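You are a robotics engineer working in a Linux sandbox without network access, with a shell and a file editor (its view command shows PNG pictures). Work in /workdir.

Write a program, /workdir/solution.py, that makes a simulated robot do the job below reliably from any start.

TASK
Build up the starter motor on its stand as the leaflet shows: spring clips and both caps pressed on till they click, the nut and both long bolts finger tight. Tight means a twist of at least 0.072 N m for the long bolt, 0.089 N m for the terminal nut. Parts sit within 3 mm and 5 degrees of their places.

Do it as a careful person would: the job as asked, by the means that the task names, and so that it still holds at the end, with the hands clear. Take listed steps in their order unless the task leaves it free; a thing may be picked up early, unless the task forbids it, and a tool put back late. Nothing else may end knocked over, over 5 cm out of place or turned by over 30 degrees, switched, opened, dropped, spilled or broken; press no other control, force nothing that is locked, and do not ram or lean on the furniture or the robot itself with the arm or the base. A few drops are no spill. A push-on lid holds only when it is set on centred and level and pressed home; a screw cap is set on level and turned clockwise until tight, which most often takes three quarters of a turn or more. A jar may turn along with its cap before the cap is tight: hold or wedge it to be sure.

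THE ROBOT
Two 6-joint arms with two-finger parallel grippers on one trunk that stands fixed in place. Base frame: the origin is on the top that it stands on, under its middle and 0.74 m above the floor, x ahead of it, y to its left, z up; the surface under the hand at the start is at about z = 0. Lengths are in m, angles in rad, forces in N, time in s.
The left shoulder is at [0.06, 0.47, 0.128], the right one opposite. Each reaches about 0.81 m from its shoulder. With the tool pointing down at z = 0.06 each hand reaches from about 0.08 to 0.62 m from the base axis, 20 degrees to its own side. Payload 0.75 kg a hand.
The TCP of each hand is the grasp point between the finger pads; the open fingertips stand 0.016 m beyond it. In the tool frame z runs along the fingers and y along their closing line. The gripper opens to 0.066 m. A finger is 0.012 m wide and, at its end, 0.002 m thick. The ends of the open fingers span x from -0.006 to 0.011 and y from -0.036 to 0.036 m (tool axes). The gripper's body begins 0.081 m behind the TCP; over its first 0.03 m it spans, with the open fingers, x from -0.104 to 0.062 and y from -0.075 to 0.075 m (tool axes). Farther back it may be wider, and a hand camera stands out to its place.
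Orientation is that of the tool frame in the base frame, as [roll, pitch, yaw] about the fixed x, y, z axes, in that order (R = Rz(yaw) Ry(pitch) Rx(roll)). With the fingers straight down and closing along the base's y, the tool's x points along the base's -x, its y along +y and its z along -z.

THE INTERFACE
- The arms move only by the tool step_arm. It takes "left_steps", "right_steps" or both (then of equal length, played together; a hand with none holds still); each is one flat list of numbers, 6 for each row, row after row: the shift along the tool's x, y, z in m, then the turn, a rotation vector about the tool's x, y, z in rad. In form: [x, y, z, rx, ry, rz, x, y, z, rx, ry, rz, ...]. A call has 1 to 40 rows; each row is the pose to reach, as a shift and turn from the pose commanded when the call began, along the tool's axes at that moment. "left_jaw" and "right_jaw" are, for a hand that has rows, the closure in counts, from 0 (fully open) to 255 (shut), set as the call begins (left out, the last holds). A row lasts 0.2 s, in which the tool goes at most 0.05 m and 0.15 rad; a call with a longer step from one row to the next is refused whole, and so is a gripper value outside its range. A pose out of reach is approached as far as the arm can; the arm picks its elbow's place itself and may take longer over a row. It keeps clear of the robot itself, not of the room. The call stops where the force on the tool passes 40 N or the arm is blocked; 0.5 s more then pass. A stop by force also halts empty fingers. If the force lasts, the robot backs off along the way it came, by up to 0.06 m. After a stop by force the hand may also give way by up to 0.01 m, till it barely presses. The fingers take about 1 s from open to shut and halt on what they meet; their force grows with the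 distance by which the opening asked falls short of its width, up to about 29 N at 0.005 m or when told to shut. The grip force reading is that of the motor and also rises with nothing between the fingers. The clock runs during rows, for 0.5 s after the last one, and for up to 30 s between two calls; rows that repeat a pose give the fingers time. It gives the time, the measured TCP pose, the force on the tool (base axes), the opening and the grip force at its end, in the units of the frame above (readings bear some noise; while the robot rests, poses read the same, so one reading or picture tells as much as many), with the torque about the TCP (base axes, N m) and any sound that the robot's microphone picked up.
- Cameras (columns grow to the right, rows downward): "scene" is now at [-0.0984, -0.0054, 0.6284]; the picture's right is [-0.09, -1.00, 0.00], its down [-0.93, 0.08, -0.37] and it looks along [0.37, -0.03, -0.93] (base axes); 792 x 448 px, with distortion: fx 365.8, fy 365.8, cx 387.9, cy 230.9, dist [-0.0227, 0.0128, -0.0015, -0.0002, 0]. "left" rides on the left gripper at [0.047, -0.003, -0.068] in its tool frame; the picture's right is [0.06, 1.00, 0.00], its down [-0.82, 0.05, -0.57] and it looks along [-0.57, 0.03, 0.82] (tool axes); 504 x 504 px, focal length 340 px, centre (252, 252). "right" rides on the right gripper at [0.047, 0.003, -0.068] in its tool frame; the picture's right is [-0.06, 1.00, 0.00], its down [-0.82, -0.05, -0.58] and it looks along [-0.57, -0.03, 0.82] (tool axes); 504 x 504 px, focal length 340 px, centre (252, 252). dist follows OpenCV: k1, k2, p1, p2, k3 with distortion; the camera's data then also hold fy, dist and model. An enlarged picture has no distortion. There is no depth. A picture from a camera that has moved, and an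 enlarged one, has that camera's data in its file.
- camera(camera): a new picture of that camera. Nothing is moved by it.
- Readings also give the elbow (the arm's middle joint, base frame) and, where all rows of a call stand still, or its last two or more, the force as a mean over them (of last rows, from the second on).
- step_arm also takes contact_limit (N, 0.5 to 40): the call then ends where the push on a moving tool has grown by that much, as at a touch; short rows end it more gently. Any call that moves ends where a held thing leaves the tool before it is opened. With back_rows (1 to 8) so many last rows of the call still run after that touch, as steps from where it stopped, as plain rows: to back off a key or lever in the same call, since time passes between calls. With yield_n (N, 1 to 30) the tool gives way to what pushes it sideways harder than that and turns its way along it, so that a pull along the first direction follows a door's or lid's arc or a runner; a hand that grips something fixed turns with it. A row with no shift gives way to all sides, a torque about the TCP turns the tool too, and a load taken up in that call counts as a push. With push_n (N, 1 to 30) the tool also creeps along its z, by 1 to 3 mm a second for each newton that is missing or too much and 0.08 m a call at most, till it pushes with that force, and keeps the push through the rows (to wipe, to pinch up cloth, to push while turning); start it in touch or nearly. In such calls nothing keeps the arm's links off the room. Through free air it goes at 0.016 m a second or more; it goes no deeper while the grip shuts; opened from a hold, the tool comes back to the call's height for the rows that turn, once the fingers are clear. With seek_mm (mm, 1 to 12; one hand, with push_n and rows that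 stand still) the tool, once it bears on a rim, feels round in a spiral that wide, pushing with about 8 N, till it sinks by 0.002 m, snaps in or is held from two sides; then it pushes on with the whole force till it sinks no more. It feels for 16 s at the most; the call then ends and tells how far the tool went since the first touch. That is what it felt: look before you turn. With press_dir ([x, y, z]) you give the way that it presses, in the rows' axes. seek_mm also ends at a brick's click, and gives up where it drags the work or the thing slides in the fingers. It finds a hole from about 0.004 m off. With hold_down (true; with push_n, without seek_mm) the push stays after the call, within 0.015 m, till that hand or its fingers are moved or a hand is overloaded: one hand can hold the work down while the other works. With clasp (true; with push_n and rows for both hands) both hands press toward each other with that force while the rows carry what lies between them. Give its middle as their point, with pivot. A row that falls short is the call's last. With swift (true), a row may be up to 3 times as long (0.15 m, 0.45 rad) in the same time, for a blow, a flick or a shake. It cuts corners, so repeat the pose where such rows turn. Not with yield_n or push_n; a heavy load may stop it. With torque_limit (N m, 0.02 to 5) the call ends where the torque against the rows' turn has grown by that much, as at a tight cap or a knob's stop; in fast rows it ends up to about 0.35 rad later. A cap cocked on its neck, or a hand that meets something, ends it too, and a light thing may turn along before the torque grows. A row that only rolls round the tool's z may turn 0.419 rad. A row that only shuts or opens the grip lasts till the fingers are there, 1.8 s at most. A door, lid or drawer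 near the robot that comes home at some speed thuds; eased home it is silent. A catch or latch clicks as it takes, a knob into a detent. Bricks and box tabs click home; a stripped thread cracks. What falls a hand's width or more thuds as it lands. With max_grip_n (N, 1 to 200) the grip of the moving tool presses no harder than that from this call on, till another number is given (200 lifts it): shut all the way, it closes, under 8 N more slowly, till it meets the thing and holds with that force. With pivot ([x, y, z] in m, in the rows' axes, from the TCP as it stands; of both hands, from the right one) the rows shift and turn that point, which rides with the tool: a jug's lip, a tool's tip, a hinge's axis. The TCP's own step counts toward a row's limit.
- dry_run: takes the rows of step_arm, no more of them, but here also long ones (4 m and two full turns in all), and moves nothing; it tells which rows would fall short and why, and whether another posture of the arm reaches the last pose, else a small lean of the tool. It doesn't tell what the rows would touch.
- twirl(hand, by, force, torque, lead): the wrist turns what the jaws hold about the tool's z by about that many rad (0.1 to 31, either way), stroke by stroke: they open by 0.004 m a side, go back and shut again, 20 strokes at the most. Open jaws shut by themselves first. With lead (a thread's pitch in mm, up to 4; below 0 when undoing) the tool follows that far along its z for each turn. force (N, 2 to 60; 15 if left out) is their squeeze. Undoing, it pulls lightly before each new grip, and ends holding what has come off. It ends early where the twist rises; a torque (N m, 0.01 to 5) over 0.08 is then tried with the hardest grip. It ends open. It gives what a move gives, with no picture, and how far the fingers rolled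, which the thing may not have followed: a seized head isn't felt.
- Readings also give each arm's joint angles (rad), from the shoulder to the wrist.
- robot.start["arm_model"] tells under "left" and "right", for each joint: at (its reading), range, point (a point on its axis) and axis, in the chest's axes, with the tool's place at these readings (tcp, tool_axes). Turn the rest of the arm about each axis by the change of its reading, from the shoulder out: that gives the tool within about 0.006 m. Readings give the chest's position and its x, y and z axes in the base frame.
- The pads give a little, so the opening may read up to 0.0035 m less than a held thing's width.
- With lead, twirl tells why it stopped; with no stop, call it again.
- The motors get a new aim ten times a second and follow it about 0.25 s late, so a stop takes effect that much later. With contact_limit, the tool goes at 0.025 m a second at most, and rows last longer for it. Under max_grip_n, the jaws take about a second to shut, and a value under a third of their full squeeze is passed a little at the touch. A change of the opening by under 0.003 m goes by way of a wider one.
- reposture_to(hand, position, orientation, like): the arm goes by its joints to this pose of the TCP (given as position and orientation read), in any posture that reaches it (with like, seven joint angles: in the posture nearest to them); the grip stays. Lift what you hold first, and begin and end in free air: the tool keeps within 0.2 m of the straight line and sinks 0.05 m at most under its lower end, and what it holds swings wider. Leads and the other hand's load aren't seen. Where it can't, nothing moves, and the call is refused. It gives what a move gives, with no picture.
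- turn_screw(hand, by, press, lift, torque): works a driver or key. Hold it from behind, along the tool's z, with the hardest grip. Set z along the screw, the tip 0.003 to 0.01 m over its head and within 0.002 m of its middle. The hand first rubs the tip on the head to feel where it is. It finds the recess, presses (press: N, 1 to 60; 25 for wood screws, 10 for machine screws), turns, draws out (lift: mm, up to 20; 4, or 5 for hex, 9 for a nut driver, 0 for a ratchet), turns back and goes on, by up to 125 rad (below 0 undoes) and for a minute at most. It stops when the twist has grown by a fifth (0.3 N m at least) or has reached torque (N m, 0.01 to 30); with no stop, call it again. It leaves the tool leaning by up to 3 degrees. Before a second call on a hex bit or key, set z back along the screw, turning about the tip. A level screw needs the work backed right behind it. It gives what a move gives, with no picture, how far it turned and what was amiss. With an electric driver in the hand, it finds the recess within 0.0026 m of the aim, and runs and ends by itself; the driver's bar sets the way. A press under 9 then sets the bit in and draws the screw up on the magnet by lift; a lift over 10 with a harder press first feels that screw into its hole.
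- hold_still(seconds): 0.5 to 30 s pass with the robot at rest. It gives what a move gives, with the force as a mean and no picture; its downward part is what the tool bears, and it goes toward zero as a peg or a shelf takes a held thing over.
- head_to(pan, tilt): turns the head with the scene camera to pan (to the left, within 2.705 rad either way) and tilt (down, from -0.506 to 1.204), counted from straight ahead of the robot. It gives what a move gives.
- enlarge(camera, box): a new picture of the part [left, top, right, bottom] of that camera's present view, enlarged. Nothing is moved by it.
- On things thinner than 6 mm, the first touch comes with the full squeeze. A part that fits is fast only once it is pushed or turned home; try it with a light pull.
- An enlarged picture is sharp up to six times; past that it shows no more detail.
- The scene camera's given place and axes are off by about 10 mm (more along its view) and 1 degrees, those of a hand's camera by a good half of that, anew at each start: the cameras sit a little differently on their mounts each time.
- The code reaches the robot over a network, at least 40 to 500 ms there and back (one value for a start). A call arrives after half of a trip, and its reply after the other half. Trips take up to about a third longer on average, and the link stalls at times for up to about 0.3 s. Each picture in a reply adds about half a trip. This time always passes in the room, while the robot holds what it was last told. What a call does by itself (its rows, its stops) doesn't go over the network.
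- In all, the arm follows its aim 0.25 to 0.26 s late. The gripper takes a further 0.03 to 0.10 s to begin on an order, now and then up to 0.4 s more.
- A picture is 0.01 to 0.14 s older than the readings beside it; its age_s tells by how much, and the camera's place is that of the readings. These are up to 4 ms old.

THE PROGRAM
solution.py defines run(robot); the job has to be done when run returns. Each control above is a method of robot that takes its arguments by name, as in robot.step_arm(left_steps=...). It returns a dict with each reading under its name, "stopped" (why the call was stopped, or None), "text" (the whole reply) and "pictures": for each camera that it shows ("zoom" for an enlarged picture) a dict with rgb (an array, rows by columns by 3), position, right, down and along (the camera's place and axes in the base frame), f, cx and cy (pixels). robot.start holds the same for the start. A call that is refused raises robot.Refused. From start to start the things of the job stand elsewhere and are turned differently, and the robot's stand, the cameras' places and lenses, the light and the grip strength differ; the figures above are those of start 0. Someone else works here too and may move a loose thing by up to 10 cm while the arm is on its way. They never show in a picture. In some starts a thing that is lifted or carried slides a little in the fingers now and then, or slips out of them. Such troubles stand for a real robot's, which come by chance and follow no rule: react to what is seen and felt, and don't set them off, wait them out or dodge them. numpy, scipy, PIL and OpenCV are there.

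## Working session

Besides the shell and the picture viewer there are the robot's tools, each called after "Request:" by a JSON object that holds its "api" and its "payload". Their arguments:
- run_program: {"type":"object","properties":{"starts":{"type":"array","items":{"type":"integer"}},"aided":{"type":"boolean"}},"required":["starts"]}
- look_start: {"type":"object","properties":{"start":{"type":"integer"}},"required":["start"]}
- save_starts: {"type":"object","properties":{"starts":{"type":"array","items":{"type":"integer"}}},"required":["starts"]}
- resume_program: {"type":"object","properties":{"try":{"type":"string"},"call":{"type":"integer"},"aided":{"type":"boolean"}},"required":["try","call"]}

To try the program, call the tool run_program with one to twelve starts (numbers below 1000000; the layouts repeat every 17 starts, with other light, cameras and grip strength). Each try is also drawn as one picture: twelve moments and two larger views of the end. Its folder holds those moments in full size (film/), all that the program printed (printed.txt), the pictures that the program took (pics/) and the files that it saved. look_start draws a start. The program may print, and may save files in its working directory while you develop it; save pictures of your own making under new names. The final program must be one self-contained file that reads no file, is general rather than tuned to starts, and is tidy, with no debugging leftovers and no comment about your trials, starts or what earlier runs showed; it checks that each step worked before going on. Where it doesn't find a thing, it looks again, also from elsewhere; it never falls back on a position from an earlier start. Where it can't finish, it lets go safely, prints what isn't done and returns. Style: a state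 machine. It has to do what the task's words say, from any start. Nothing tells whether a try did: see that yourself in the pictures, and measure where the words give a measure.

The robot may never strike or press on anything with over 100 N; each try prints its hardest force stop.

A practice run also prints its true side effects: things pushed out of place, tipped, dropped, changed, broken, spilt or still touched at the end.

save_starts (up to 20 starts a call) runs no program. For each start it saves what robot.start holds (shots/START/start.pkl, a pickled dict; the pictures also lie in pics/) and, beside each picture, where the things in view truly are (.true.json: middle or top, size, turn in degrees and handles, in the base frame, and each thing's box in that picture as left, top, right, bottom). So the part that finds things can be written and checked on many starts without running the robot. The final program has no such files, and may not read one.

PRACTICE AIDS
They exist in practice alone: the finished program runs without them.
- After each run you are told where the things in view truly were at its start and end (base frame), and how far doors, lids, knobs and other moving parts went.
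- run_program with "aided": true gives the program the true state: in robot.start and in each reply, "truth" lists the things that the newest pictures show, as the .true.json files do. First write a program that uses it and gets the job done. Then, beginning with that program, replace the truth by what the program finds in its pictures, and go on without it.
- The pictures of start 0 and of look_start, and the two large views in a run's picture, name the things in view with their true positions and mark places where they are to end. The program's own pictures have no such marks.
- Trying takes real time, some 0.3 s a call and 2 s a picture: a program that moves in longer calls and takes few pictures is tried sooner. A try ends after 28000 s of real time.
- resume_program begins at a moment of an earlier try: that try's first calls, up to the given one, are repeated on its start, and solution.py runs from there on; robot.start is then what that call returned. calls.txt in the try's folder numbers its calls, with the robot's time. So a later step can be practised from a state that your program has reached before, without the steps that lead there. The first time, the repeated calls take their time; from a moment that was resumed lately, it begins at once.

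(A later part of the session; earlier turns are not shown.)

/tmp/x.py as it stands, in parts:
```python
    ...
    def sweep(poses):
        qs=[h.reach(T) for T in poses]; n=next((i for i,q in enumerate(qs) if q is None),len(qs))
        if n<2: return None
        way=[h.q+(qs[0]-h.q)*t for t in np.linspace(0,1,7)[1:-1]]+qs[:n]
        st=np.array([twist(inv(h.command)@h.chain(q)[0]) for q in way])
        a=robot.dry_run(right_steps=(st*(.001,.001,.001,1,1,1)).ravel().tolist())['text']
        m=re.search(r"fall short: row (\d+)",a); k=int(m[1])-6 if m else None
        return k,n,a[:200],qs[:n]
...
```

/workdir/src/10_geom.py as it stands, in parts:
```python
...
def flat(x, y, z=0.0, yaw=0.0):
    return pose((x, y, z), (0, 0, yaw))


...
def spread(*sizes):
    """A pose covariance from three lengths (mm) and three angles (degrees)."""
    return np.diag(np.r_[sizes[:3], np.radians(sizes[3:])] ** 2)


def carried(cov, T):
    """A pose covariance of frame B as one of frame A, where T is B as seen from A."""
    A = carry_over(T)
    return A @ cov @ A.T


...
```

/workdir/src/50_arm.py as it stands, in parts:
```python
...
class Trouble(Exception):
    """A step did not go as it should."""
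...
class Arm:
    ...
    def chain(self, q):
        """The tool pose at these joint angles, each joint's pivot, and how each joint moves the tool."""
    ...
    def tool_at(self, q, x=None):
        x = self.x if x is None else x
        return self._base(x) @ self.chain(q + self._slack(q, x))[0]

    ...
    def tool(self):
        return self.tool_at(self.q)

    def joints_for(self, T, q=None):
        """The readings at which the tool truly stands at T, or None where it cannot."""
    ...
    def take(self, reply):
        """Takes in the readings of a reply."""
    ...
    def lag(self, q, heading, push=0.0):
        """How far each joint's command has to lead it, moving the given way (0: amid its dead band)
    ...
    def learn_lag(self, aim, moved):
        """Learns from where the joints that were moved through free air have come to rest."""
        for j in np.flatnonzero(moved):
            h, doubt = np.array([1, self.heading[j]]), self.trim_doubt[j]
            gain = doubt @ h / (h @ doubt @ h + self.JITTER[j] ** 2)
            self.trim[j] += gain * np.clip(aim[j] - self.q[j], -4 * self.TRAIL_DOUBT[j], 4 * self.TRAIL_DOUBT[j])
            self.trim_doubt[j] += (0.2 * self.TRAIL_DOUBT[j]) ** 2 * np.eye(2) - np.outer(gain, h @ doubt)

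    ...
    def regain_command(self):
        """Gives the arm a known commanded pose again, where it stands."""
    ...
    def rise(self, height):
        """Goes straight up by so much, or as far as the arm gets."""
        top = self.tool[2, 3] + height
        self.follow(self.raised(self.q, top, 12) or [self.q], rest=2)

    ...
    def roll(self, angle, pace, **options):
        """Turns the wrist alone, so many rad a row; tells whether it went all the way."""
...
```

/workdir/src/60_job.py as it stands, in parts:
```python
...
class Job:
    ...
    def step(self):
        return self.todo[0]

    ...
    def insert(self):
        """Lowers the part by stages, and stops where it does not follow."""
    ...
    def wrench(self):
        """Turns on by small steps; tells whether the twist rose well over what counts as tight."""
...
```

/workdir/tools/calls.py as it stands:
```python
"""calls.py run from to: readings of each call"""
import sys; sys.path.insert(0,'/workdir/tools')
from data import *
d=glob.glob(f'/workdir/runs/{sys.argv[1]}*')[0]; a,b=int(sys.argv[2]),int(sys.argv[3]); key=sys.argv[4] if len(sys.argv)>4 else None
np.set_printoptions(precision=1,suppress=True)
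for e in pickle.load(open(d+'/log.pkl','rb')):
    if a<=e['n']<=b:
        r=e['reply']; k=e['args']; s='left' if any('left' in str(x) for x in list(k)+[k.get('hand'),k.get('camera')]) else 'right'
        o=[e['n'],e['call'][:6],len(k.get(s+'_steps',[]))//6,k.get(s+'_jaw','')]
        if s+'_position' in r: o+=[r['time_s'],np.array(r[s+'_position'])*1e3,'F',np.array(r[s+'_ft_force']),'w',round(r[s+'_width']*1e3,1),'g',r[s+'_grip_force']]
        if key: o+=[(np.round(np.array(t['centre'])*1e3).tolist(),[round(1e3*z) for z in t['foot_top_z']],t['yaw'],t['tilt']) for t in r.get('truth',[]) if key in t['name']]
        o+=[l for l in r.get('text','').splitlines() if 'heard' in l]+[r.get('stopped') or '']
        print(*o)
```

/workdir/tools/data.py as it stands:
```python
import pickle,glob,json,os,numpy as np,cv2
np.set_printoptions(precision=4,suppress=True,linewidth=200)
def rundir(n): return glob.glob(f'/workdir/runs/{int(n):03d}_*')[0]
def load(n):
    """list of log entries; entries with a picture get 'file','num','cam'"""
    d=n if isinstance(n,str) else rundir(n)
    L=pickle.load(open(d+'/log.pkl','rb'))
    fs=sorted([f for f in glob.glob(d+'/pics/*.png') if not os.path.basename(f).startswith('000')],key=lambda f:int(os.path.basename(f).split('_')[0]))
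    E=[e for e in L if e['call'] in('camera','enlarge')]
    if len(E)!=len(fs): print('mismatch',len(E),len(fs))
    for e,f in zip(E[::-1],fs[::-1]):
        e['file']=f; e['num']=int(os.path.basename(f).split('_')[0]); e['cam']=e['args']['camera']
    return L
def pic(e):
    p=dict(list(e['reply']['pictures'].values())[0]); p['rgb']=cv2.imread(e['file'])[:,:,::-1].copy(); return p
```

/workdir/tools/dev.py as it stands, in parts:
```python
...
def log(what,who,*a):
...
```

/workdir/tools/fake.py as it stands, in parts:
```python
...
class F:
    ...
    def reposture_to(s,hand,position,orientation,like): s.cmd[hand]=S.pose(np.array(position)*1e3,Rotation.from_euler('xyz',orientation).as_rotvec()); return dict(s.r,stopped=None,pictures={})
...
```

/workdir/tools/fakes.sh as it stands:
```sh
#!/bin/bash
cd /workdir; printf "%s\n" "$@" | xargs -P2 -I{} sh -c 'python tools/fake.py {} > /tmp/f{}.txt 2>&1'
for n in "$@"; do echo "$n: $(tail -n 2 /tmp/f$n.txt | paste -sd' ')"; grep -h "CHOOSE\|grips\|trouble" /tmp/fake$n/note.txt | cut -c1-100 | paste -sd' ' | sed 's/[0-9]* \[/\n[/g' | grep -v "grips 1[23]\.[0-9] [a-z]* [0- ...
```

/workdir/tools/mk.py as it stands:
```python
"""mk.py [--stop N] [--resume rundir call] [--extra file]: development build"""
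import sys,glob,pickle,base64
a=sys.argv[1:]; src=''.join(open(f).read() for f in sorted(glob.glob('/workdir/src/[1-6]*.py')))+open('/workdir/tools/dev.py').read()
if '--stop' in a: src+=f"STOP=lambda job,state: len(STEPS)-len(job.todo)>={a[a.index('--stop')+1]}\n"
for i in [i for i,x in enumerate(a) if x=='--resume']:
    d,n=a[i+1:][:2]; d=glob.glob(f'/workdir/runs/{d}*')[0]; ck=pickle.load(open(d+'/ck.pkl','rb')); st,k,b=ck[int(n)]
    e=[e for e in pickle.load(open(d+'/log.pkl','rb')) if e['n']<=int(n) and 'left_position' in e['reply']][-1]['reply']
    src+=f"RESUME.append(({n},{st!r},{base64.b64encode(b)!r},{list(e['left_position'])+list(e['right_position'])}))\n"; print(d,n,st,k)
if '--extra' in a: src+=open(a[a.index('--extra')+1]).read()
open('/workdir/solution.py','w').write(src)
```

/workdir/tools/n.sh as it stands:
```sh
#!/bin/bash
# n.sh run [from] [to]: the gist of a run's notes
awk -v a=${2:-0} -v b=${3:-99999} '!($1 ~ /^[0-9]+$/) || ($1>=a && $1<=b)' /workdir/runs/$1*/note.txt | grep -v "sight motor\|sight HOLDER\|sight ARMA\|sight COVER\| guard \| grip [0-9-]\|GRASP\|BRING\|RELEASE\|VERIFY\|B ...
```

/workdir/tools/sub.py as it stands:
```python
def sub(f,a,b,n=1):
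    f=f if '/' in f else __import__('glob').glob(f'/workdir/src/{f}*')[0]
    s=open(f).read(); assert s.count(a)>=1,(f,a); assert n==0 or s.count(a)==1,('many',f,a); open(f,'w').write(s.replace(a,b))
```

```bash
cd /workdir && tools/n.sh 031_start93 520 600 | cut -c1-230; for r in 82 85 87 89 90 91 93; do echo "== $r"; grep "rolled\|TIGHTEN\|twisted" runs/031_start$r/note.txt | awk '/TIGHTEN/{printf "\n"} /rolled/{gsub(/[\[\]]/," "); printf "%s(%s)%s ",$3,$6,$7} /twisted/{printf "t%s ",$3}'; echo; done
```

```text
520 range -2.9 2.9
524 lowered [0.6 -0.1 1.4] | [791s] STROKE | hover [0.6 -0.1 1.4]
525 grasped 9.2
527 rolled 4.5 [-0.2 0.3 1.8] -4.0
529 [803s] STROKE | hover [-0.4 -0.1 0.2]
530 grasped 9.0
532 rolled 3.9 [-0.4 -0.6 0.3] -1.0
534 [814s] STROKE | hover [-0.5 -0.7 -1. ]
535 grasped 9.4
537 rolled 3.2 [-0.3 -1.2 -1.3] 0.0
539 [826s] STROKE | hover [-0.1 -1.3 -2.4]
540 hover [-1. -0.4 -1.5]
541 hover [-0.2 0.2 -0.7]
542 grasped 9.1
544 rolled 2.6 [-0.2 -0.2 -0.8] -3.0
546 [839s] STROKE | hover [-0.4 -0.2 -1.8]
547 hover [0.1 0.4 0.7]
548 grasped 9.2
550 rolled 1.9 [-0.1 -0. 0.6] -3.0
552 [851s] STROKE | hover [-0. -0. 0.9]
553 grasped 9.0
555 rolled 1.2 [-0.1 -0.1 0.5] -1.0
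557 [863s] STROKE | hover [0. -0.1 0.7]
558 grasped 8.8
560 rolled 0.6 [-0.1 -0.2 0.7] -3.0
562 [874s] STROKE | hover [-0.2 -0.4 -0. ]
563 grasped 9.0
565 STOPPED step_arm stopped in row 16 (right hand): the held thing left the tool; the commanded pose is now the measured one
566 rolled 0.0 [9. -1.2 -1.7] -3.0
568 [885s] STROKE | hover [-11.8 8.8 -3.2]
569 hover [-12.4 9. -3.2]
570 hover [-12.4 8.7 -3.1]
571 hover [-12.3 8.5 -3.4]
572 hover [-12.3 8.3 -3.3]
574 grasped 0.0 | trouble the fingers missed the long bolt | [896s] RECOVER
578 [899s] INSPECT
582 inspected 0.6 305 [-0.4 -0.7 -0.4 0.1 -0.1 32.5] | inspected 0.3 312 [-0.4 -1.2 5.7 -2.5 0.5 34. ] | [907s] TIGHTEN
583 range -2.9 2.9
587 lowered [0.7 -0.3 1.1] | [918s] STROKE | hover [0.7 -0.3 1.1]
588 grasped 9.1
590 STOPPED step_arm stopped in row 3 (right hand): the torque grew by the amount asked; the commanded pose is now the measured one
592 twisted 5.0 9.1
593 twisted 9.0 9.1
594 twisted 13.0 9.1
595 twisted 6.0 9.1
596 twisted 9.0 9.1
597 twisted 12.0 9.2
598 twisted 11.0 9.2
599 twisted 14.0 9.2
600 twisted 11.0 9.2
== 82

4.2(1.5)-3.0 3.4(1.4)-2.0 2.7(1.4)-3.0 1.9(1.3)-2.0 1.2(1.1)-5.0 0.4(1.2)-2.0 -0.3(1.8)-2.0 t-4.0 t2.0 t12.0 t16.0 -0.5(1.7)16.0 
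4.5(0.4)0.0 3.8(-0.)2.0 3.1(-1.1)-3.0 2.5(0.4)0.0 1.8(-1.)-2.0 1.1(-1.4)3.0 0.5(-0.9)-3.0 t7.0 t10.0 t14.0 t14.0 t12.0 t16.0 0.2(-1.5)16.0 
4.5(-0.9)-1.0 3.9(0.3)4.0 3.2(-0.8)-3.0 2.5(-0.2)2.0 1.9(0.5)1.0 1.2(-0.4)-3.0 0.5(0.7)1.0 t4.0 t9.0 t14.0 t12.0 t15.0 0.4(-0.1)15.0 
== 85

4.2(-0.2)-1.0 3.4(-0.1)-4.0 2.7(-0.2)-3.0 1.9(-0.4)2.0 1.2(-0.5)-2.0 0.4(-0.7)4.0 -0.3(-0.6)-1.0 t12.0 t14.0 t14.0 t18.0 -0.6(-0.5)18.0 
4.5(-0.3)-1.0 3.9(-0.4)-3.0 3.2(-1.1)-1.0 2.5(-0.3)0.0 1.9(-1.3)-3.0 1.2(0.3)-4.0 0.5(0.1)0.0 t6.0 t7.0 t11.0 t10.0 t12.0 t11.0 t9.0 t14.0 t13.0 t10.0 0.2(-2.)10.0 
4.6(-0.7)0.0 3.9(-1.5)-2.0 3.2(0.7)-2.0 2.6(-0.6)4.0 1.9(-1.5)1.0 1.2(-1.3)-3.0 0.6(0.1)7.0 t7.0 t10.0 t14.0 t10.0 t11.0 t11.0 t13.0 t17.0 0.3(-0.1)17.0 
== 87

4.2(0.7)3.0 3.4(0.2)-1.0 2.7(-0.2)-3.0 1.9(-0.8)-1.0 1.2(0.5)1.0 0.4(0.3)2.0 -0.3(0.4)-6.0 t5.0 t9.0 t14.0 t18.0 -0.6(0.3)18.0 
4.5(-0.1)-6.0 3.8(1.4)-3.0 3.1(1.3)2.0 2.5(0.2)0.0 1.8(-0.2)-2.0 1.1(-0.1)3.0 0.5(-0.4)-1.0 t12.0 t15.0 -0.2(-0.3)15.0 
4.5(1.2)-1.0 3.9(0.1)-2.0 3.2(-0.8)-1.0 2.5(-0.2)-4.0 1.9(-0.8)0.0 1.2(0.3)0.0 0.5(0.1)1.0 t4.0 t9.0 t9.0 t10.0 t14.0 t11.0 t17.0 0.3(-0.3)17.0 
== 89

4.2(-0.1)-4.0 3.4(0.3)1.0 2.7(0.5)-5.0 1.9(0.9)-2.0 1.2(1.6)0.0 0.4(2.3)-3.0 -0.3(0.7)0.0 t4.0 t3.0 t11.0 t18.0 -0.5(1.1)18.0 
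4.5(0.2)-2.0 3.9(-0.6)2.0 3.2(1.9)-4.0 2.5(1.1)0.0 1.9(0.2)-2.0 1.2(-0.)3.0 0.5(-0.2)-2.0 t4.0 t10.0 t12.0 t9.0 t17.0 0.3(-0.9)17.0 
4.6(0.2)0.0 3.9(-0.7)2.0 3.2(1.2)4.0 2.6(1.)-3.0 1.9(0.7)2.0 1.2(-0.5)4.0 0.6(0.1)5.0 t10.0 t13.0 t13.0 t13.0 t14.0 t19.0 0.4(-1.2)19.0 
== 90

4.2(0.2)-2.0 3.4(0.3)-3.0 2.7(0.8)-4.0 1.9(0.5)-1.0 1.2(0.4)-4.0 0.4(0.1)-2.0 -0.3(0.4)-4.0 t15.0 t12.0 t21.0 -0.5(0.5)21.0 
4.5(-1.)-6.0 3.9(-0.7)-5.0 3.2(-1.)-1.0 2.5(-0.1)-4.0 1.9(-1.2)-4.0 1.2(-1.4)1.0 0.5(1.6)-5.0 t8.0 t11.0 t11.0 t13.0 t17.0 0.2(1.)17.0 
4.6(1.4)1.0 3.9(0.3)2.0 3.3(-0.1)1.0 2.6(-0.5)1.0 1.9(-0.3)-2.0 1.3(-0.6)2.0 0.6(1.)6.0 t10.0 t7.0 t7.0 t12.0 t10.0 t22.0 0.4(-1.7)22.0 
== 91

4.2(-0.7)4.0 3.4(-0.9)0.0 2.7(0.)-1.0 1.9(0.1)-2.0 1.2(0.1)-3.0 0.4(-0.)-1.0 -0.3(0.2)0.0 t14.0 t22.0 -0.5(0.8)22.0 
4.5(1.2)-1.0 3.9(-0.1)-5.0 3.2(-1.5)-2.0 2.5(0.4)0.0 1.9(-1.)-1.0 1.2(0.3)-2.0 0.5(0.1)-1.0 t9.0 t12.0 t18.0 0.2(-0.1)18.0 
4.5(0.3)5.0 3.8(0.1)3.0 3.1(-1.3)-1.0 2.5(-0.6)2.0 1.8(0.)-1.0 1.1(-1.)-1.0 0.5(-0.2)11.0 t10.0 t7.0 t14.0 t15.0 0.3(0.9)15.0 
== 93

4.2(-0.1)3.0 3.5(-0.)-1.0 2.7(0.2)0.0 2.0(1.1)-4.0 1.2(1.1)2.0 0.5(0.9)-4.0 -0.3(0.7)2.0 t10.0 t11.0 t12.0 t15.0 t19.0 -0.5(0.7)19.0 
4.5(1.8)-4.0 3.9(0.3)-1.0 3.2(-1.3)0.0 2.6(-0.8)-3.0 1.9(0.6)-3.0 1.2(0.5)-1.0 0.6(0.7)-3.0 0.0(-1.7)-3.0 
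t5.0 t9.0 t13.0 t6.0 t9.0 t12.0 t11.0 t14.0 t11.0 t12.0 -0.1(0.9)12.0 
4.5(0.9)-3.0 3.8(0.)-1.0 3.1(-0.1)1.0 2.5(1.2)0.0 1.8(-1.3)-2.0 1.1(-1.7)1.0 0.5(1.3)8.0 0.3(-3.9)-6.0 t17.0 0.0(-1.)17.0 
```

```bash
cd /workdir && python tools/calls.py 031_start93 561 577 | cut -c1-200; python - <<'EOF'
import sys; sys.path.insert(0,'/workdir/tools')
from lib import *
L=pickle.load(open('/workdir/runs/031_start93/log.pkl','rb'))
for e in L:
    if 562<=e['n']<=575 or 681<=e['n']<=690:
        r=e['reply']; print(e['n'],e['call'],np.array(r.get('right_joint angles',[])),r.get('right_orientation'),r.get('right_wrist_torque'),r.get('right_width'),{k:(np.array(v)[-6:] if k.endswith('steps') else v) for k,v in e['args'].items() if k!='like'})
EOF
tools/n.sh 031_start93 676 700 | cut -c1-200
```

```text
561 step_a 1 182 870.6 [142.8   3.1 202. ] F [-1.3 -8.4 -6.2] w 19.3 g 0.1 
562 step_a 13  873.8 [142.5   3.3 202.4] F [ 1.7 10.6  5. ] w 19.3 g 0.1 
563 step_a 1 255 875.1 [142.1   3.5 202.4] F [1.  4.4 0.6] w 9.0 g 21.7 
564 step_a 3  876.2 [142.1   3.5 202.4] F [ 3.  15.9 10.8] w 9.0 g 21.7 
565 step_a 20  881.0 [133.3   4.3 202.6] F [-0.1  3.5  2.4] w 0.1 g 16.4 stopped in row 16 (right hand): the held thing left the tool; the commanded pose is now the measured one
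566 repost 0  881.8 [133.6   4.1 203.6] F [  0.  -10.8  -7.5] w 0.1 g 16.3 
567 step_a 1 182 882.6 [133.3   4.4 203.5] F [ 1.4 10.5  4.6] w 19.3 g 0.1 
568 step_a 11  885.4 [153.9  -5.4 205. ] F [12.7 -1.6 11.2] w 13.9 g 0.1 
569 step_a 6  887.2 [154.4  -5.7 205. ] F [ 9.6  0.4 13.7] w 15.5 g 0.1 
570 step_a 7  889.1 [154.4  -5.6 204.9] F [ 8.4 -0.2 14.2] w 14.9 g 0.1 
571 step_a 7  891.1 [154.3  -5.3 205.2] F [  3.7 -27.4   2.4] w 14.8 g 0.1 
572 step_a 6  892.9 [154.3  -5.2 205.1] F [ 9.3 -1.8 13.7] w 14.7 g 0.1 
573 step_a 6  894.7 [154.3  -4.6 205.3] F [  2.2 -38.6  -1.8] w 14.1 g 0.0 
574 step_a 1 255 895.5 [149.6  -1.8 204.9] F [-0.4 -2.3 -2.9] w 0.0 g 16.9 
575 camera 0  
576 step_a 1 209 896.9 [152.   -4.5 205.2] F [ 3.3 -6.4  2.4] w 10.3 g 0.1 
577 step_a 7  898.9 [150.1  -2.5 250.8] F [ -3.7 -20.8 -11.2] w 11.8 g 0.1 
562 step_arm [ 1.395  0.449  0.     1.025  0.01   1.677 -2.279] [3.142, 0.014, 0.532] [-0.37, 0.09, 0.01] 0.0193 {'right_steps': array([ 0.   ,  0.   ,  0.   ,  0.   ,  0.   , -5.236])}
563 step_arm [ 1.395  0.449  0.     1.025  0.012  1.676 -2.281] [-3.14, 0.014, 0.534] [-0.09, 0.18, 0.05] 0.009 {'right_jaw': 255, 'right_steps': array([ 0.0001, -0.    , -0.0007,  0.0026,  0.0005,  0.0127])}
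564 step_arm [ 1.395  0.447  0.     1.025  0.01   1.676 -2.281] [-3.14, 0.014, 0.534] [-0.36, 0.24, 0.07] 0.009 {'right_steps': array([-0.0003, -0.0002,  0.0025, -0.0036, -0.004 , -0.0019])}
565 step_arm [1.407 0.449 0.    1.025 0.028 1.681 1.674] [-3.127, -0.024, 2.876] [-0.13, -0.06, -0.03] 0.0001 {'right_steps': array([0.    , 0.    , 0.    , 0.    , 0.    , 5.2314]), 'torque_limit': 0.11}
566 reposture_to [1.407 0.447 0.    1.021 0.026 1.684 1.67 ] [-3.128, -0.025, 2.88] [0.36, 0.05, 0.01] 0.0001 {'hand': 'right', 'position': [0.13322972127906418, 0.0036823554139952534, 0.2163235859276513], 'orientation': [3.124939875020656, -0.028349906726080842, 2.876208621352862]}
567 step_arm [1.407 0.447 0.    1.021 0.03  1.682 1.672] [-3.13, -0.028, 2.878] [-0.4, -0.04, -0.02] 0.0193 {'right_jaw': 182, 'right_steps': array([-0.0003, -0.0001, -0.001 , -0.0009,  0.0009, -0.004 ])}
568 step_arm [ 1.375  0.442  0.     1.025 -0.007  1.707 -2.508] [3.116, 0.023, 0.738] [-0.75, 0.28, 0.06] 0.0139 {'right_steps': array([ 0.    ,  0.    ,  0.    ,  0.    ,  0.    , -4.1888])}
569 step_arm [ 1.375  0.433  0.     1.038 -0.01   1.693 -2.513] [3.119, 0.014, 0.744] [-0.73, 0.14, 0.09] 0.0155 {'right_steps': array([ 0.0043,  0.0063,  0.0031, -0.0121,  0.0127,  0.0232])}
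570 step_arm [ 1.375  0.426  0.     1.051 -0.01   1.679 -2.51 ] [3.124, 0.007, 0.74] [-0.74, -0.07, 0.1] 0.0149 {'right_steps': array([-0.0007, -0.0015, -0.0002,  0.0095,  0.0074,  0.0025])}
571 step_arm [ 1.375  0.431  0.     1.042 -0.01   1.688 -2.508] [3.12, 0.01, 0.738] [-0.69, 0.08, 0.17] 0.0148 {'right_steps': array([ 0.0019, -0.0031,  0.0072, -0.0078, -0.0149, -0.0012])}
572 step_arm [ 1.375  0.426  0.     1.051 -0.01   1.679 -2.505] [3.126, 0.005, 0.736] [-0.68, 0.08, 0.12] 0.0147 {'right_steps': array([-0.0031,  0.0005, -0.0058,  0.0128,  0.0131, -0.0023])}
573 step_arm [ 1.375  0.435  0.     1.037 -0.01   1.689 -2.513] [3.121, 0.01, 0.745] [0.17, -0.21, 0.14] 0.0141 {'right_steps': array([ 0.0022, -0.0031,  0.0085, -0.0105, -0.0181, -0.0123])}
574 step_arm [ 1.382  0.436  0.     1.035 -0.002  1.682 -2.512] [3.133, 0.009, 0.752] [0.36, 0.04, 0.05] 0.0 {'right_jaw': 255, 'right_steps': array([ 0.0026,  0.0184, -0.0126, -0.023 ,  0.0098,  0.0276])}
575 camera [] None None None {'camera': 'right'}
681 step_arm [ 1.225  0.546  0.     0.857  0.007  1.737 -2.29 ] [-3.136, 0.005, 0.373] [-0.09, 0.1, 0.01] 0.0192 {'right_steps': array([ 0.   ,  0.   ,  0.   ,  0.   ,  0.   , -5.236])}
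682 step_arm [ 1.227  0.548  0.     0.855  0.007  1.737 -2.293] [-3.136, 0.003, 0.379] [0.43, -0.18, 0.09] 0.0091 {'right_jaw': 255, 'right_steps': array([ 0.0002,  0.0004, -0.0026,  0.0018,  0.0016,  0.0128])}
683 step_arm [ 1.227  0.548  0.     0.855  0.007  1.737 -2.293] [-3.136, 0.003, 0.379] [-0.35, 0.14, 0.0] 0.0091 {'right_steps': array([ 0.    ,  0.    ,  0.0027, -0.0048, -0.0024, -0.006 ])}
684 step_arm [ 1.215  0.546  0.     0.859 -0.005  1.742 -1.141] [3.14, -0.005, -0.787] [-0.27, 0.04, -0.02] 0.0 {'right_steps': array([0.    , 0.    , 0.    , 0.    , 0.    , 5.2451]), 'torque_limit': 0.11}
685 reposture_to [ 1.215  0.546  0.     0.85  -0.005  1.749 -1.143] [-3.141, -0.005, -0.785] [0.22, -0.14, -0.02] 0.0 {'hand': 'right', 'position': [0.23549406079611995, -0.0010330138182463315, 0.21811819186594691], 'orientation': [-3.1157871443884253, 0.009618716310164421, -0.7864537784244945]}
686 step_arm [ 1.215  0.546  0.     0.838 -0.005  1.756 -1.143] [-3.14, -0.004, -0.785] [-0.02, -0.03, 0.0] 0.0189 {'right_jaw': 182, 'right_steps': array([ 0.0001,  0.0002, -0.0025,  0.0021,  0.    , -0.002 ])}
687 step_arm [ 1.213  0.546  0.     0.845 -0.003  1.749 -2.182] [3.141, -0.002, 0.253] [-0.03, -0.06, -0.02] 0.0189 {'right_steps': array([ 0.    ,  0.    ,  0.    ,  0.    ,  0.    , -1.0472])}
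688 step_arm [ 1.225  0.546  0.     0.853  0.009  1.742 -2.185] [-3.136, 0.007, 0.269] [-0.41, 0.01, 0.03] 0.0189 {'right_steps': array([-0.0082, -0.0068,  0.0053,  0.009 , -0.0153, -0.0077])}
689 step_arm [ 1.227  0.546  0.     0.86   0.009  1.737 -2.185] [-3.138, 0.009, 0.269] [-0.38, 0.06, 0.01] 0.0189 {'right_steps': array([0.0001, 0.0001, 0.0007, 0.0003, 0.0002, 0.0049])}
690 step_arm [ 1.227  0.546  0.     0.859  0.009  1.737 -2.183] [-3.138, 0.009, 0.269] [0.35, -0.11, 0.02] 0.0095 {'right_jaw': 255, 'right_steps': array([ 0.0017,  0.0011, -0.0023, -0.002 ,  0.0024, -0.0035])}

676 hover [-0.5 -0.1 1.5]
677 grasped 8.9
679 rolled 0.5 [-0.2 -0.3 1.3] 8.0
681 [1073s] STROKE | hover [-0.6 -0. -1.3]
682 grasped 9.1
684 STOPPED step_arm stopped in row 7 (right hand): the held thing left the tool; the commanded pose is now the measured one
685 rolled 0.3 [-7.9 3.9 -3.9] -6.0
687 [1081s] STROKE | hover [-7.8 3.3 -5.2]
688 hover [0.3 0.1 -2.7]
689 hover [-0.1 0. -0.8]
690 grasped 9.5
692 STOPPED step_arm stopped in row 9 (right hand): the torque grew by the amount asked; the commanded pose is now the measured one
694 twisted 17.0 9.3 | rolled 0.0 [-0.3 -0.6 -1. ] 17.0
696 [1094s] CHOOSE red cap | [1094s] EXAMINE | [1094s] PLAN
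699 grips 13.5 right 0.0 35 True
```

```bash
cd /workdir && python - <<'EOF'
import sys; sys.path.insert(0,'/workdir/tools')
from sub import sub
# rise slants away from the arm's own foot
sub('50','''        """The way straight up from q to this height, or as far as the arm gets."""
        T, path = self.tool_at(q), []
        for z in np.linspace(T[2, 3], height, int(max(height - T[2, 3], 0) / pace + 1.99))[1:]:
            q = self.joints_for(flat(0, 0, z - T[2, 3]) @ T, q)
''','''        """The way up from q to this height, or as far as the arm gets. Close to the arm's own foot it slants outward."""
        T, path = self.tool_at(q), []
        outward = T[:2, 3] - self.pivots[0, :2]
        radius = np.linalg.norm(outward)
        for z in np.linspace(T[2, 3], height, int(max(height - T[2, 3], 0) / pace + 1.99))[1:]:
            aside = max(0, min(0.8 * (z - max(T[2, 3], 55)), 170 - radius))
            q = self.joints_for(flat(*outward * aside / radius, z - T[2, 3]) @ T, q)
''')
sub('50','''        """Goes straight up by so much, or as far as the arm gets."""''','''        """Goes up by so much, or as far as the arm gets."""''')
sub('50','''        """Gives the arm a known commanded pose again, where it stands."""
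        T = self.chain(self.q + self.lag(self.q, np.zeros(6)))[0]
        turn = Rotation.from_matrix(T[:3, :3]).as_euler("xyz")
        self.heading = np.zeros(6)
        with suppress(self.robot.Refused):
            reply = self.robot.reposture_to(hand=self.side, position=(T[:3, 3] / 1000).tolist(), orientation=turn.tolist(),
                                            like=list(self.reply[self.side + "_joint angles"]))
            self.command = T
            self.take(reply)
''','''        """Gives the arm a known commanded pose again, where it stands. If that is refused, the pose is guessed for now."""
        T = self.chain(self.q + self.lag(self.q, np.zeros(6)))[0]
        turn = Rotation.from_matrix(T[:3, :3]).as_euler("xyz")
        self.heading, self.guessing = np.zeros(6), True
        if not self.reply["stopped"]:
            self.command = T
        with suppress(self.robot.Refused):
            reply = self.robot.reposture_to(hand=self.side, position=(T[:3, 3] / 1000).tolist(), orientation=turn.tolist(),
                                            like=list(self.reply[self.side + "_joint angles"]))
            self.command, self.guessing = T, False
            self.take(reply)
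''')
sub('50','''        self.reply, self.width = start, 1000 * start[side + "_width"]
''','''        self.reply, self.width, self.guessing = start, 1000 * start[side + "_width"], False
''')
sub('50','''        if push is None and rest:
            self.learn_lag(path[-1], last != start)
''','''        if self.guessing:
            self.regain_command()
        elif push is None and rest:
            self.learn_lag(path[-1], last != start)
''')
# less trust in how far away a small part looks
sub('40','''    angle = 0.08 / np.sqrt(points.var(0).sum())
''','''    size = np.sqrt(points.var(0).sum())
    angle = (0.08 + 0.6 / size) / size
''')
sub('58','slid = carried(spread(1.5, 0.6, 2.5,','slid = carried(spread(1.1, 0.6, 2.5,')
sub('58','carried(spread(1, 0.7, 1, 0.7, 1, 0.8), pinch) if plain','carried(spread(0.65, 0.6, 0.85, 0.7, 1, 0.8), pinch) if plain')
# wider search, most of all along the camera's view
sub('60','''        places = np.mgrid[-2:2.1:0.2, -2:2.1:0.2].reshape(2, -1).T
        chance = np.exp(-0.5 * (places ** 2).sum(1) / 0.7 ** 2)
        for miss in self.misses:
            chance *= 1 - 0.8 * np.exp(-0.5 * ((places - miss) ** 2).sum(1) / 0.5 ** 2)
''','''        places = np.mgrid[-3:3.1:0.2, -3:3.1:0.2].reshape(2, -1).T
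        doubt = np.array([1.1, 0.6]) * (1 + self.failures % 3 / 2)
        chance = np.exp(-0.5 * ((places @ hand.tool[:2, :2] / doubt) ** 2).sum(1))
        for miss in self.misses:
            chance *= 1 - 0.9 * np.exp(-0.5 * ((places - miss) ** 2).sum(1) / 0.6 ** 2)
''')
sub('60','''lifts it off, and aims where the opening most likely is."""''','''lifts it off, and aims where the opening most likely is.
        The camera tells least about where it lies along the fingers' width."""''')
# deeper grips
sub('35','(0.37, -0.11, -0.64), 57, 10, 360','(0.37, -0.11, -0.64), 57, 9, 360')
sub('35','(0.36, -0.02, -0.55), 8, 10.5, 180','(0.36, -0.02, -0.55), 8, 9.2, 180')
sub('35','(0.31, -0.23, -0.1), 19, 2)','(0.31, -0.23, -0.1), 19, 0)')
sub('35','(0.98, 0.04, -0.57), 15, 8,','(0.98, 0.04, -0.57), 15, 6.5,')
sub('35','(0.18, 0.14, 0.0), 26.8, 3.5,','(0.18, 0.14, 0.0), 26.8, 2,')
# strokes
sub('60','''        tight = not hand.roll(self.sweep[1] - start, 0.27, torque_limit=0.11) and hand.holds and self.wrench()
''','''        free = hand.roll(self.sweep[1] - start, 0.27 if self.level > 0.9 else 0.15, torque_limit=step.torque + 0.02)
        tight, lost = not free and hand.holds and self.wrench(), not hand.holds
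''')
sub('60','''        if tight:
            hand.rise(30)
            return self.book
''','''        if tight or lost:
            hand.rise(30)
            self.failures += not tight
            return self.book if tight else self.finish if self.spent else self.tighten
''')
EOF
grep -n "def stroke" -A26 src/60_job.py
```

```text
397:    def stroke(self):
398-        """Turns the part as far as the wrist goes. It is done when it is tight and all the way down its thread."""
399-        hand, step, kind = self.hand, self.step, self.step.kind
400-        hand.hover(flat(0, 0, max(self.level, 0)) @ self.axis @ flat(0, 0, 0, hand.q[5]))
401-        hand.shut_on(kind, (kind.width, kind.width))
402-        hand.move(hand.tool, push=2)
403-        start = hand.q[5]
404-        free = hand.roll(self.sweep[1] - start, 0.27 if self.level > 0.9 else 0.15, torque_limit=step.torque + 0.02)
405-        tight, lost = not free and hand.holds and self.wrench(), not hand.holds
406-        self.level -= max(hand.q[5] - start, 1.5) * step.pitch / 2 / np.pi
407-        log("rolled", self, self.level, hand.miss(flat(0, 0, max(self.level, 0)) @ self.axis), hand.twist_felt * 100)
408-        self.table.put(self.part, flat(*self.part.T[:3, 3], yaw_of(hand.tool @ upright(0, 0, 0))))
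409-        hand.relax(kind.width + 9)
410-        if self.level < -3 or tight and self.level > 1.2:
411-            raise Trouble(f"the {kind.name} does not screw down as it should")
412-        if tight or lost:
413-            hand.rise(30)
414-            self.failures += not tight
415-            return self.book if tight else self.finish if self.spent else self.tighten
416-        hand.roll(-np.floor((hand.q[5] - self.sweep[0]) / (np.pi / 3)) * np.pi / 3, 0.41)
417-        return self.stroke
418-
419-    def wrench(self):
420-        """Turns on by small steps; tells whether the twist rose well over what counts as tight."""
421-        hand, most = self.hand, 0.0
422-        for _ in range(10):
423-            hand.roll(0.02, 0.02)
```

```bash
cd /workdir && python - <<'EOF'
import sys,pickle; sys.path.insert(0,'/workdir/tools')
from sub import sub
print(pickle.load(open('runs/031_start87/log.pkl','rb'))[0]['reply'].keys())
sub('60','''        if self.level < -3 or tight and self.level > 1.2:
            raise Trouble(f"the {kind.name} does not screw down as it should")
        if tight or lost:
            hand.rise(30)
            self.failures += not tight
            return self.book if tight else self.finish if self.spent else self.tighten
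''','''        if self.level < -3 or tight and self.level > 1.2:
            raise Trouble(f"the {kind.name} does not screw down as it should")
        if tight:
            hand.rise(30)
            return self.book
        if lost:
            raise Trouble(f"the fingers slipped off the {kind.name}")
''')
EOF
bash tools/fakes.sh 2 12
```

```text
dict_keys(['stopped', 'text', 'time_s', 'left_position', 'left_orientation', 'left_ft_force', 'left_wrist_torque', 'left_width', 'left_grip_force', 'left_joint angles', 'left_elbow', 'right_position', 'right_orientation', 'right_ft_force', 'right_wrist_torque', 'right_width', 'right_grip_force', 'right_joint angles', 'right_elbow', 'chest position', 'chest axes', 'head pan, tilt', 'pictures'])
2: The motor is built up. 1065 calls 93 s
[221s] CHOOSE terminal nut 155   grips 13.0 right 0.0 33 True 195   trouble the terminal nut does not screw down as it should 232   trouble the terminal nut does not screw down as it should 253   trouble the terminal nut does not screw down as it should 279   trouble the terminal nut does not screw down as it should 300   trouble the terminal nut does not screw down as it should 321   trouble the terminal nut does not screw down as it should 347   trouble the terminal nut does not screw down as it should 
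[1126s] CHOOSE long bolt 673   grips 13.5 right 16.0 30 True 725   trouble the long bolt does not screw down as it should 757   trouble the long bolt does not screw down as it should 
[1378s] CHOOSE long bolt 807   grips 13.5 right 16.1 30 True 853   trouble the long bolt does not screw down as it should 878   trouble the long bolt does not screw down as it should 909   trouble the long bolt does not screw down as it should 929   trouble the long bolt does not screw down as it should 954   trouble the long bolt does not screw down as it should 
[1786s] CHOOSE red cap 1028   grips 11.5 right 11.5 35 True 
12:                   ~~~~^^^^^^^^^^^^^^^^^^^ FileNotFoundError: [Errno 2] No such file or directory: '/workdir/runs/011_start12/log.pkl'
```

```bash
cd /workdir && cat tools/fake.py | cut -c1-220; sed -n '/CHOOSE terminal/,/trouble/p' /tmp/fake2/note.txt | grep "rolled\|twisted\|STOP" | head -20
```

```text
"""kinematic stand-in for dry-running the job offline (reach errors, typos): fake.py START"""
import sys,pickle,json,numpy as np,os,time
sys.path.insert(0,'/workdir'); sys.path.insert(0,'/workdir/tools'); N=int(sys.argv[1]); os.makedirs(f'/tmp/fake{N}',exist_ok=True); os.chdir(f'/tmp/fake{N}')
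from data import load,pic
import solution as S
from scipy.spatial.transform import Rotation
real=S.locate
def locate(views,shape,prior,cov,others=(),ways=(np.eye(4),),tries=3):
    if views[0].rgb.any(): return real(views,shape,prior,cov,others,ways,tries)
    t=S.Trace(views[0],shape,prior,others); return S.Fit(prior,prior,0.8 if len(t.index)>5 else 0,len(t.index),prior,S.spread(.2,.2,.2,.2,.2,.2))
S.locate=locate; S.lead_shows=lambda view,U: U[2,2]
S.HOOK=lambda job: globals().update(JOB=job)
class F:
    Refused=RuntimeError
    def __init__(s):
        s.start=pickle.load(open(f'/workdir/shots/{N}/start.pkl','rb')); s.pics=[pic(e) for e in load(f'/workdir/runs/011_start{N}') if 'file' in e]; s.k=0
        s.A={h:S.Arm(s,h,None) for h in('left','right')}; s.r=dict(s.start); s.cmd={h:a.command for h,a in s.A.items()}; s.r['time_s']=0
    def step_arm(s,**k):
        for h,a in s.A.items():
            if h+'_steps' in k:
                st=np.reshape(k[h+'_steps'],(-1,6)); d=np.diff(np.vstack([np.zeros(6),st]),axis=0)
                assert len(st)<=40 and np.linalg.norm(d[:,:3],axis=1).max()<=.05 and np.linalg.norm(d[:,3:],axis=1).max()<=(.15 if st[:,:5].any() else .419),'row too long'
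                for r in st:
                    T=s.cmd[h]@S.pose(r[:3]*1e3,r[3:]); q=a.solve(T,a.q); a.q=a.q if q is None else q
                s.cmd[h]=T; H=JOB.hands[h]; a.q=a.q-H.lag(a.q,H.heading); s.r['text']='heard: snap'; s.r['stopped']='torque' if 'torque_limit' in k and np.random.rand()<.4 else None; s.r[h+'_wrist_torque']=[0,0,.22]; T=a
                s.r[h+'_position']=T[:3,3]/1e3; s.r[h+'_orientation']=Rotation.from_matrix(T[:3,:3]).as_euler('xyz'); s.r[h+'_joint angles']=np.insert(a.q,2,0)
                if h+'_jaw' in k: s.r[h+'_width']=max(0.066*(1-k[h+'_jaw']/255),(JOB.grip.span[0] if JOB.grip and JOB.part and not JOB.step.torque else JOB.part.kind.width if JOB.part else 0)/1e3)
        return dict(s.r,pictures={})
    def camera(s,camera,name=None):
        if camera=='scene': p=s.pics[s.k%3]; s.k+=1
        else:
            p=dict(s.start['pictures'][camera]); a=s.A[camera]; T=a.chain(a.q)[0]@a.lens; p.update(position=T[:3,3]/1e3,right=T[:3,0],down=T[:3,1],along=T[:3,2]); p['rgb']=p['rgb']*0
        s.r['time_s']+=0.5
        return dict(stopped=None,text='',pictures={name or camera:p})
    def enlarge(s,camera,box): return s.camera(camera,'zoom')
    def dry_run(s,**k): return dict(stopped=None,text='every row is in reach')
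    def reposture_to(s,hand,position,orientation,like): s.cmd[hand]=S.pose(np.array(position)*1e3,Rotation.from_euler('xyz',orientation).as_rotvec()); return dict(s.r,stopped=None,pictures={})
    def __getattr__(s,n): return lambda **k: dict(s.r,pictures={})
t=time.time(); S.run(F()); print(len(S.LOG),'calls',round(time.time()-t),'s')
181   rolled 4.2 [0.2 0.6 1.2] 18.0
186   rolled 3.4 [0.3 1.1 2.4] 18.0
192 STOPPED step_arm torque
194   twisted 18.0 13.0
194   rolled 2.7 [0.2 0.6 1.2] 18.0
```

```bash
cd /workdir && sed -i "s/'torque_limit' in k and np.random.rand()<.4/'torque_limit' in k and JOB.level<.7/" tools/fake.py && python tools/mk.py && bash tools/fakes.sh 2 13
```

```text
2: The motor is built up. 679 calls 81 s
[1074s] CHOOSE red cap 642   grips 11.5 right 11.5 35 True 
13: The motor is built up. 639 calls 70 s
[420s] CHOOSE brush 259   grips 8.6 right 0.0 18 True 
[633s] CHOOSE thrust collar 394   grips 9.4 left 22.9 39 True 
```

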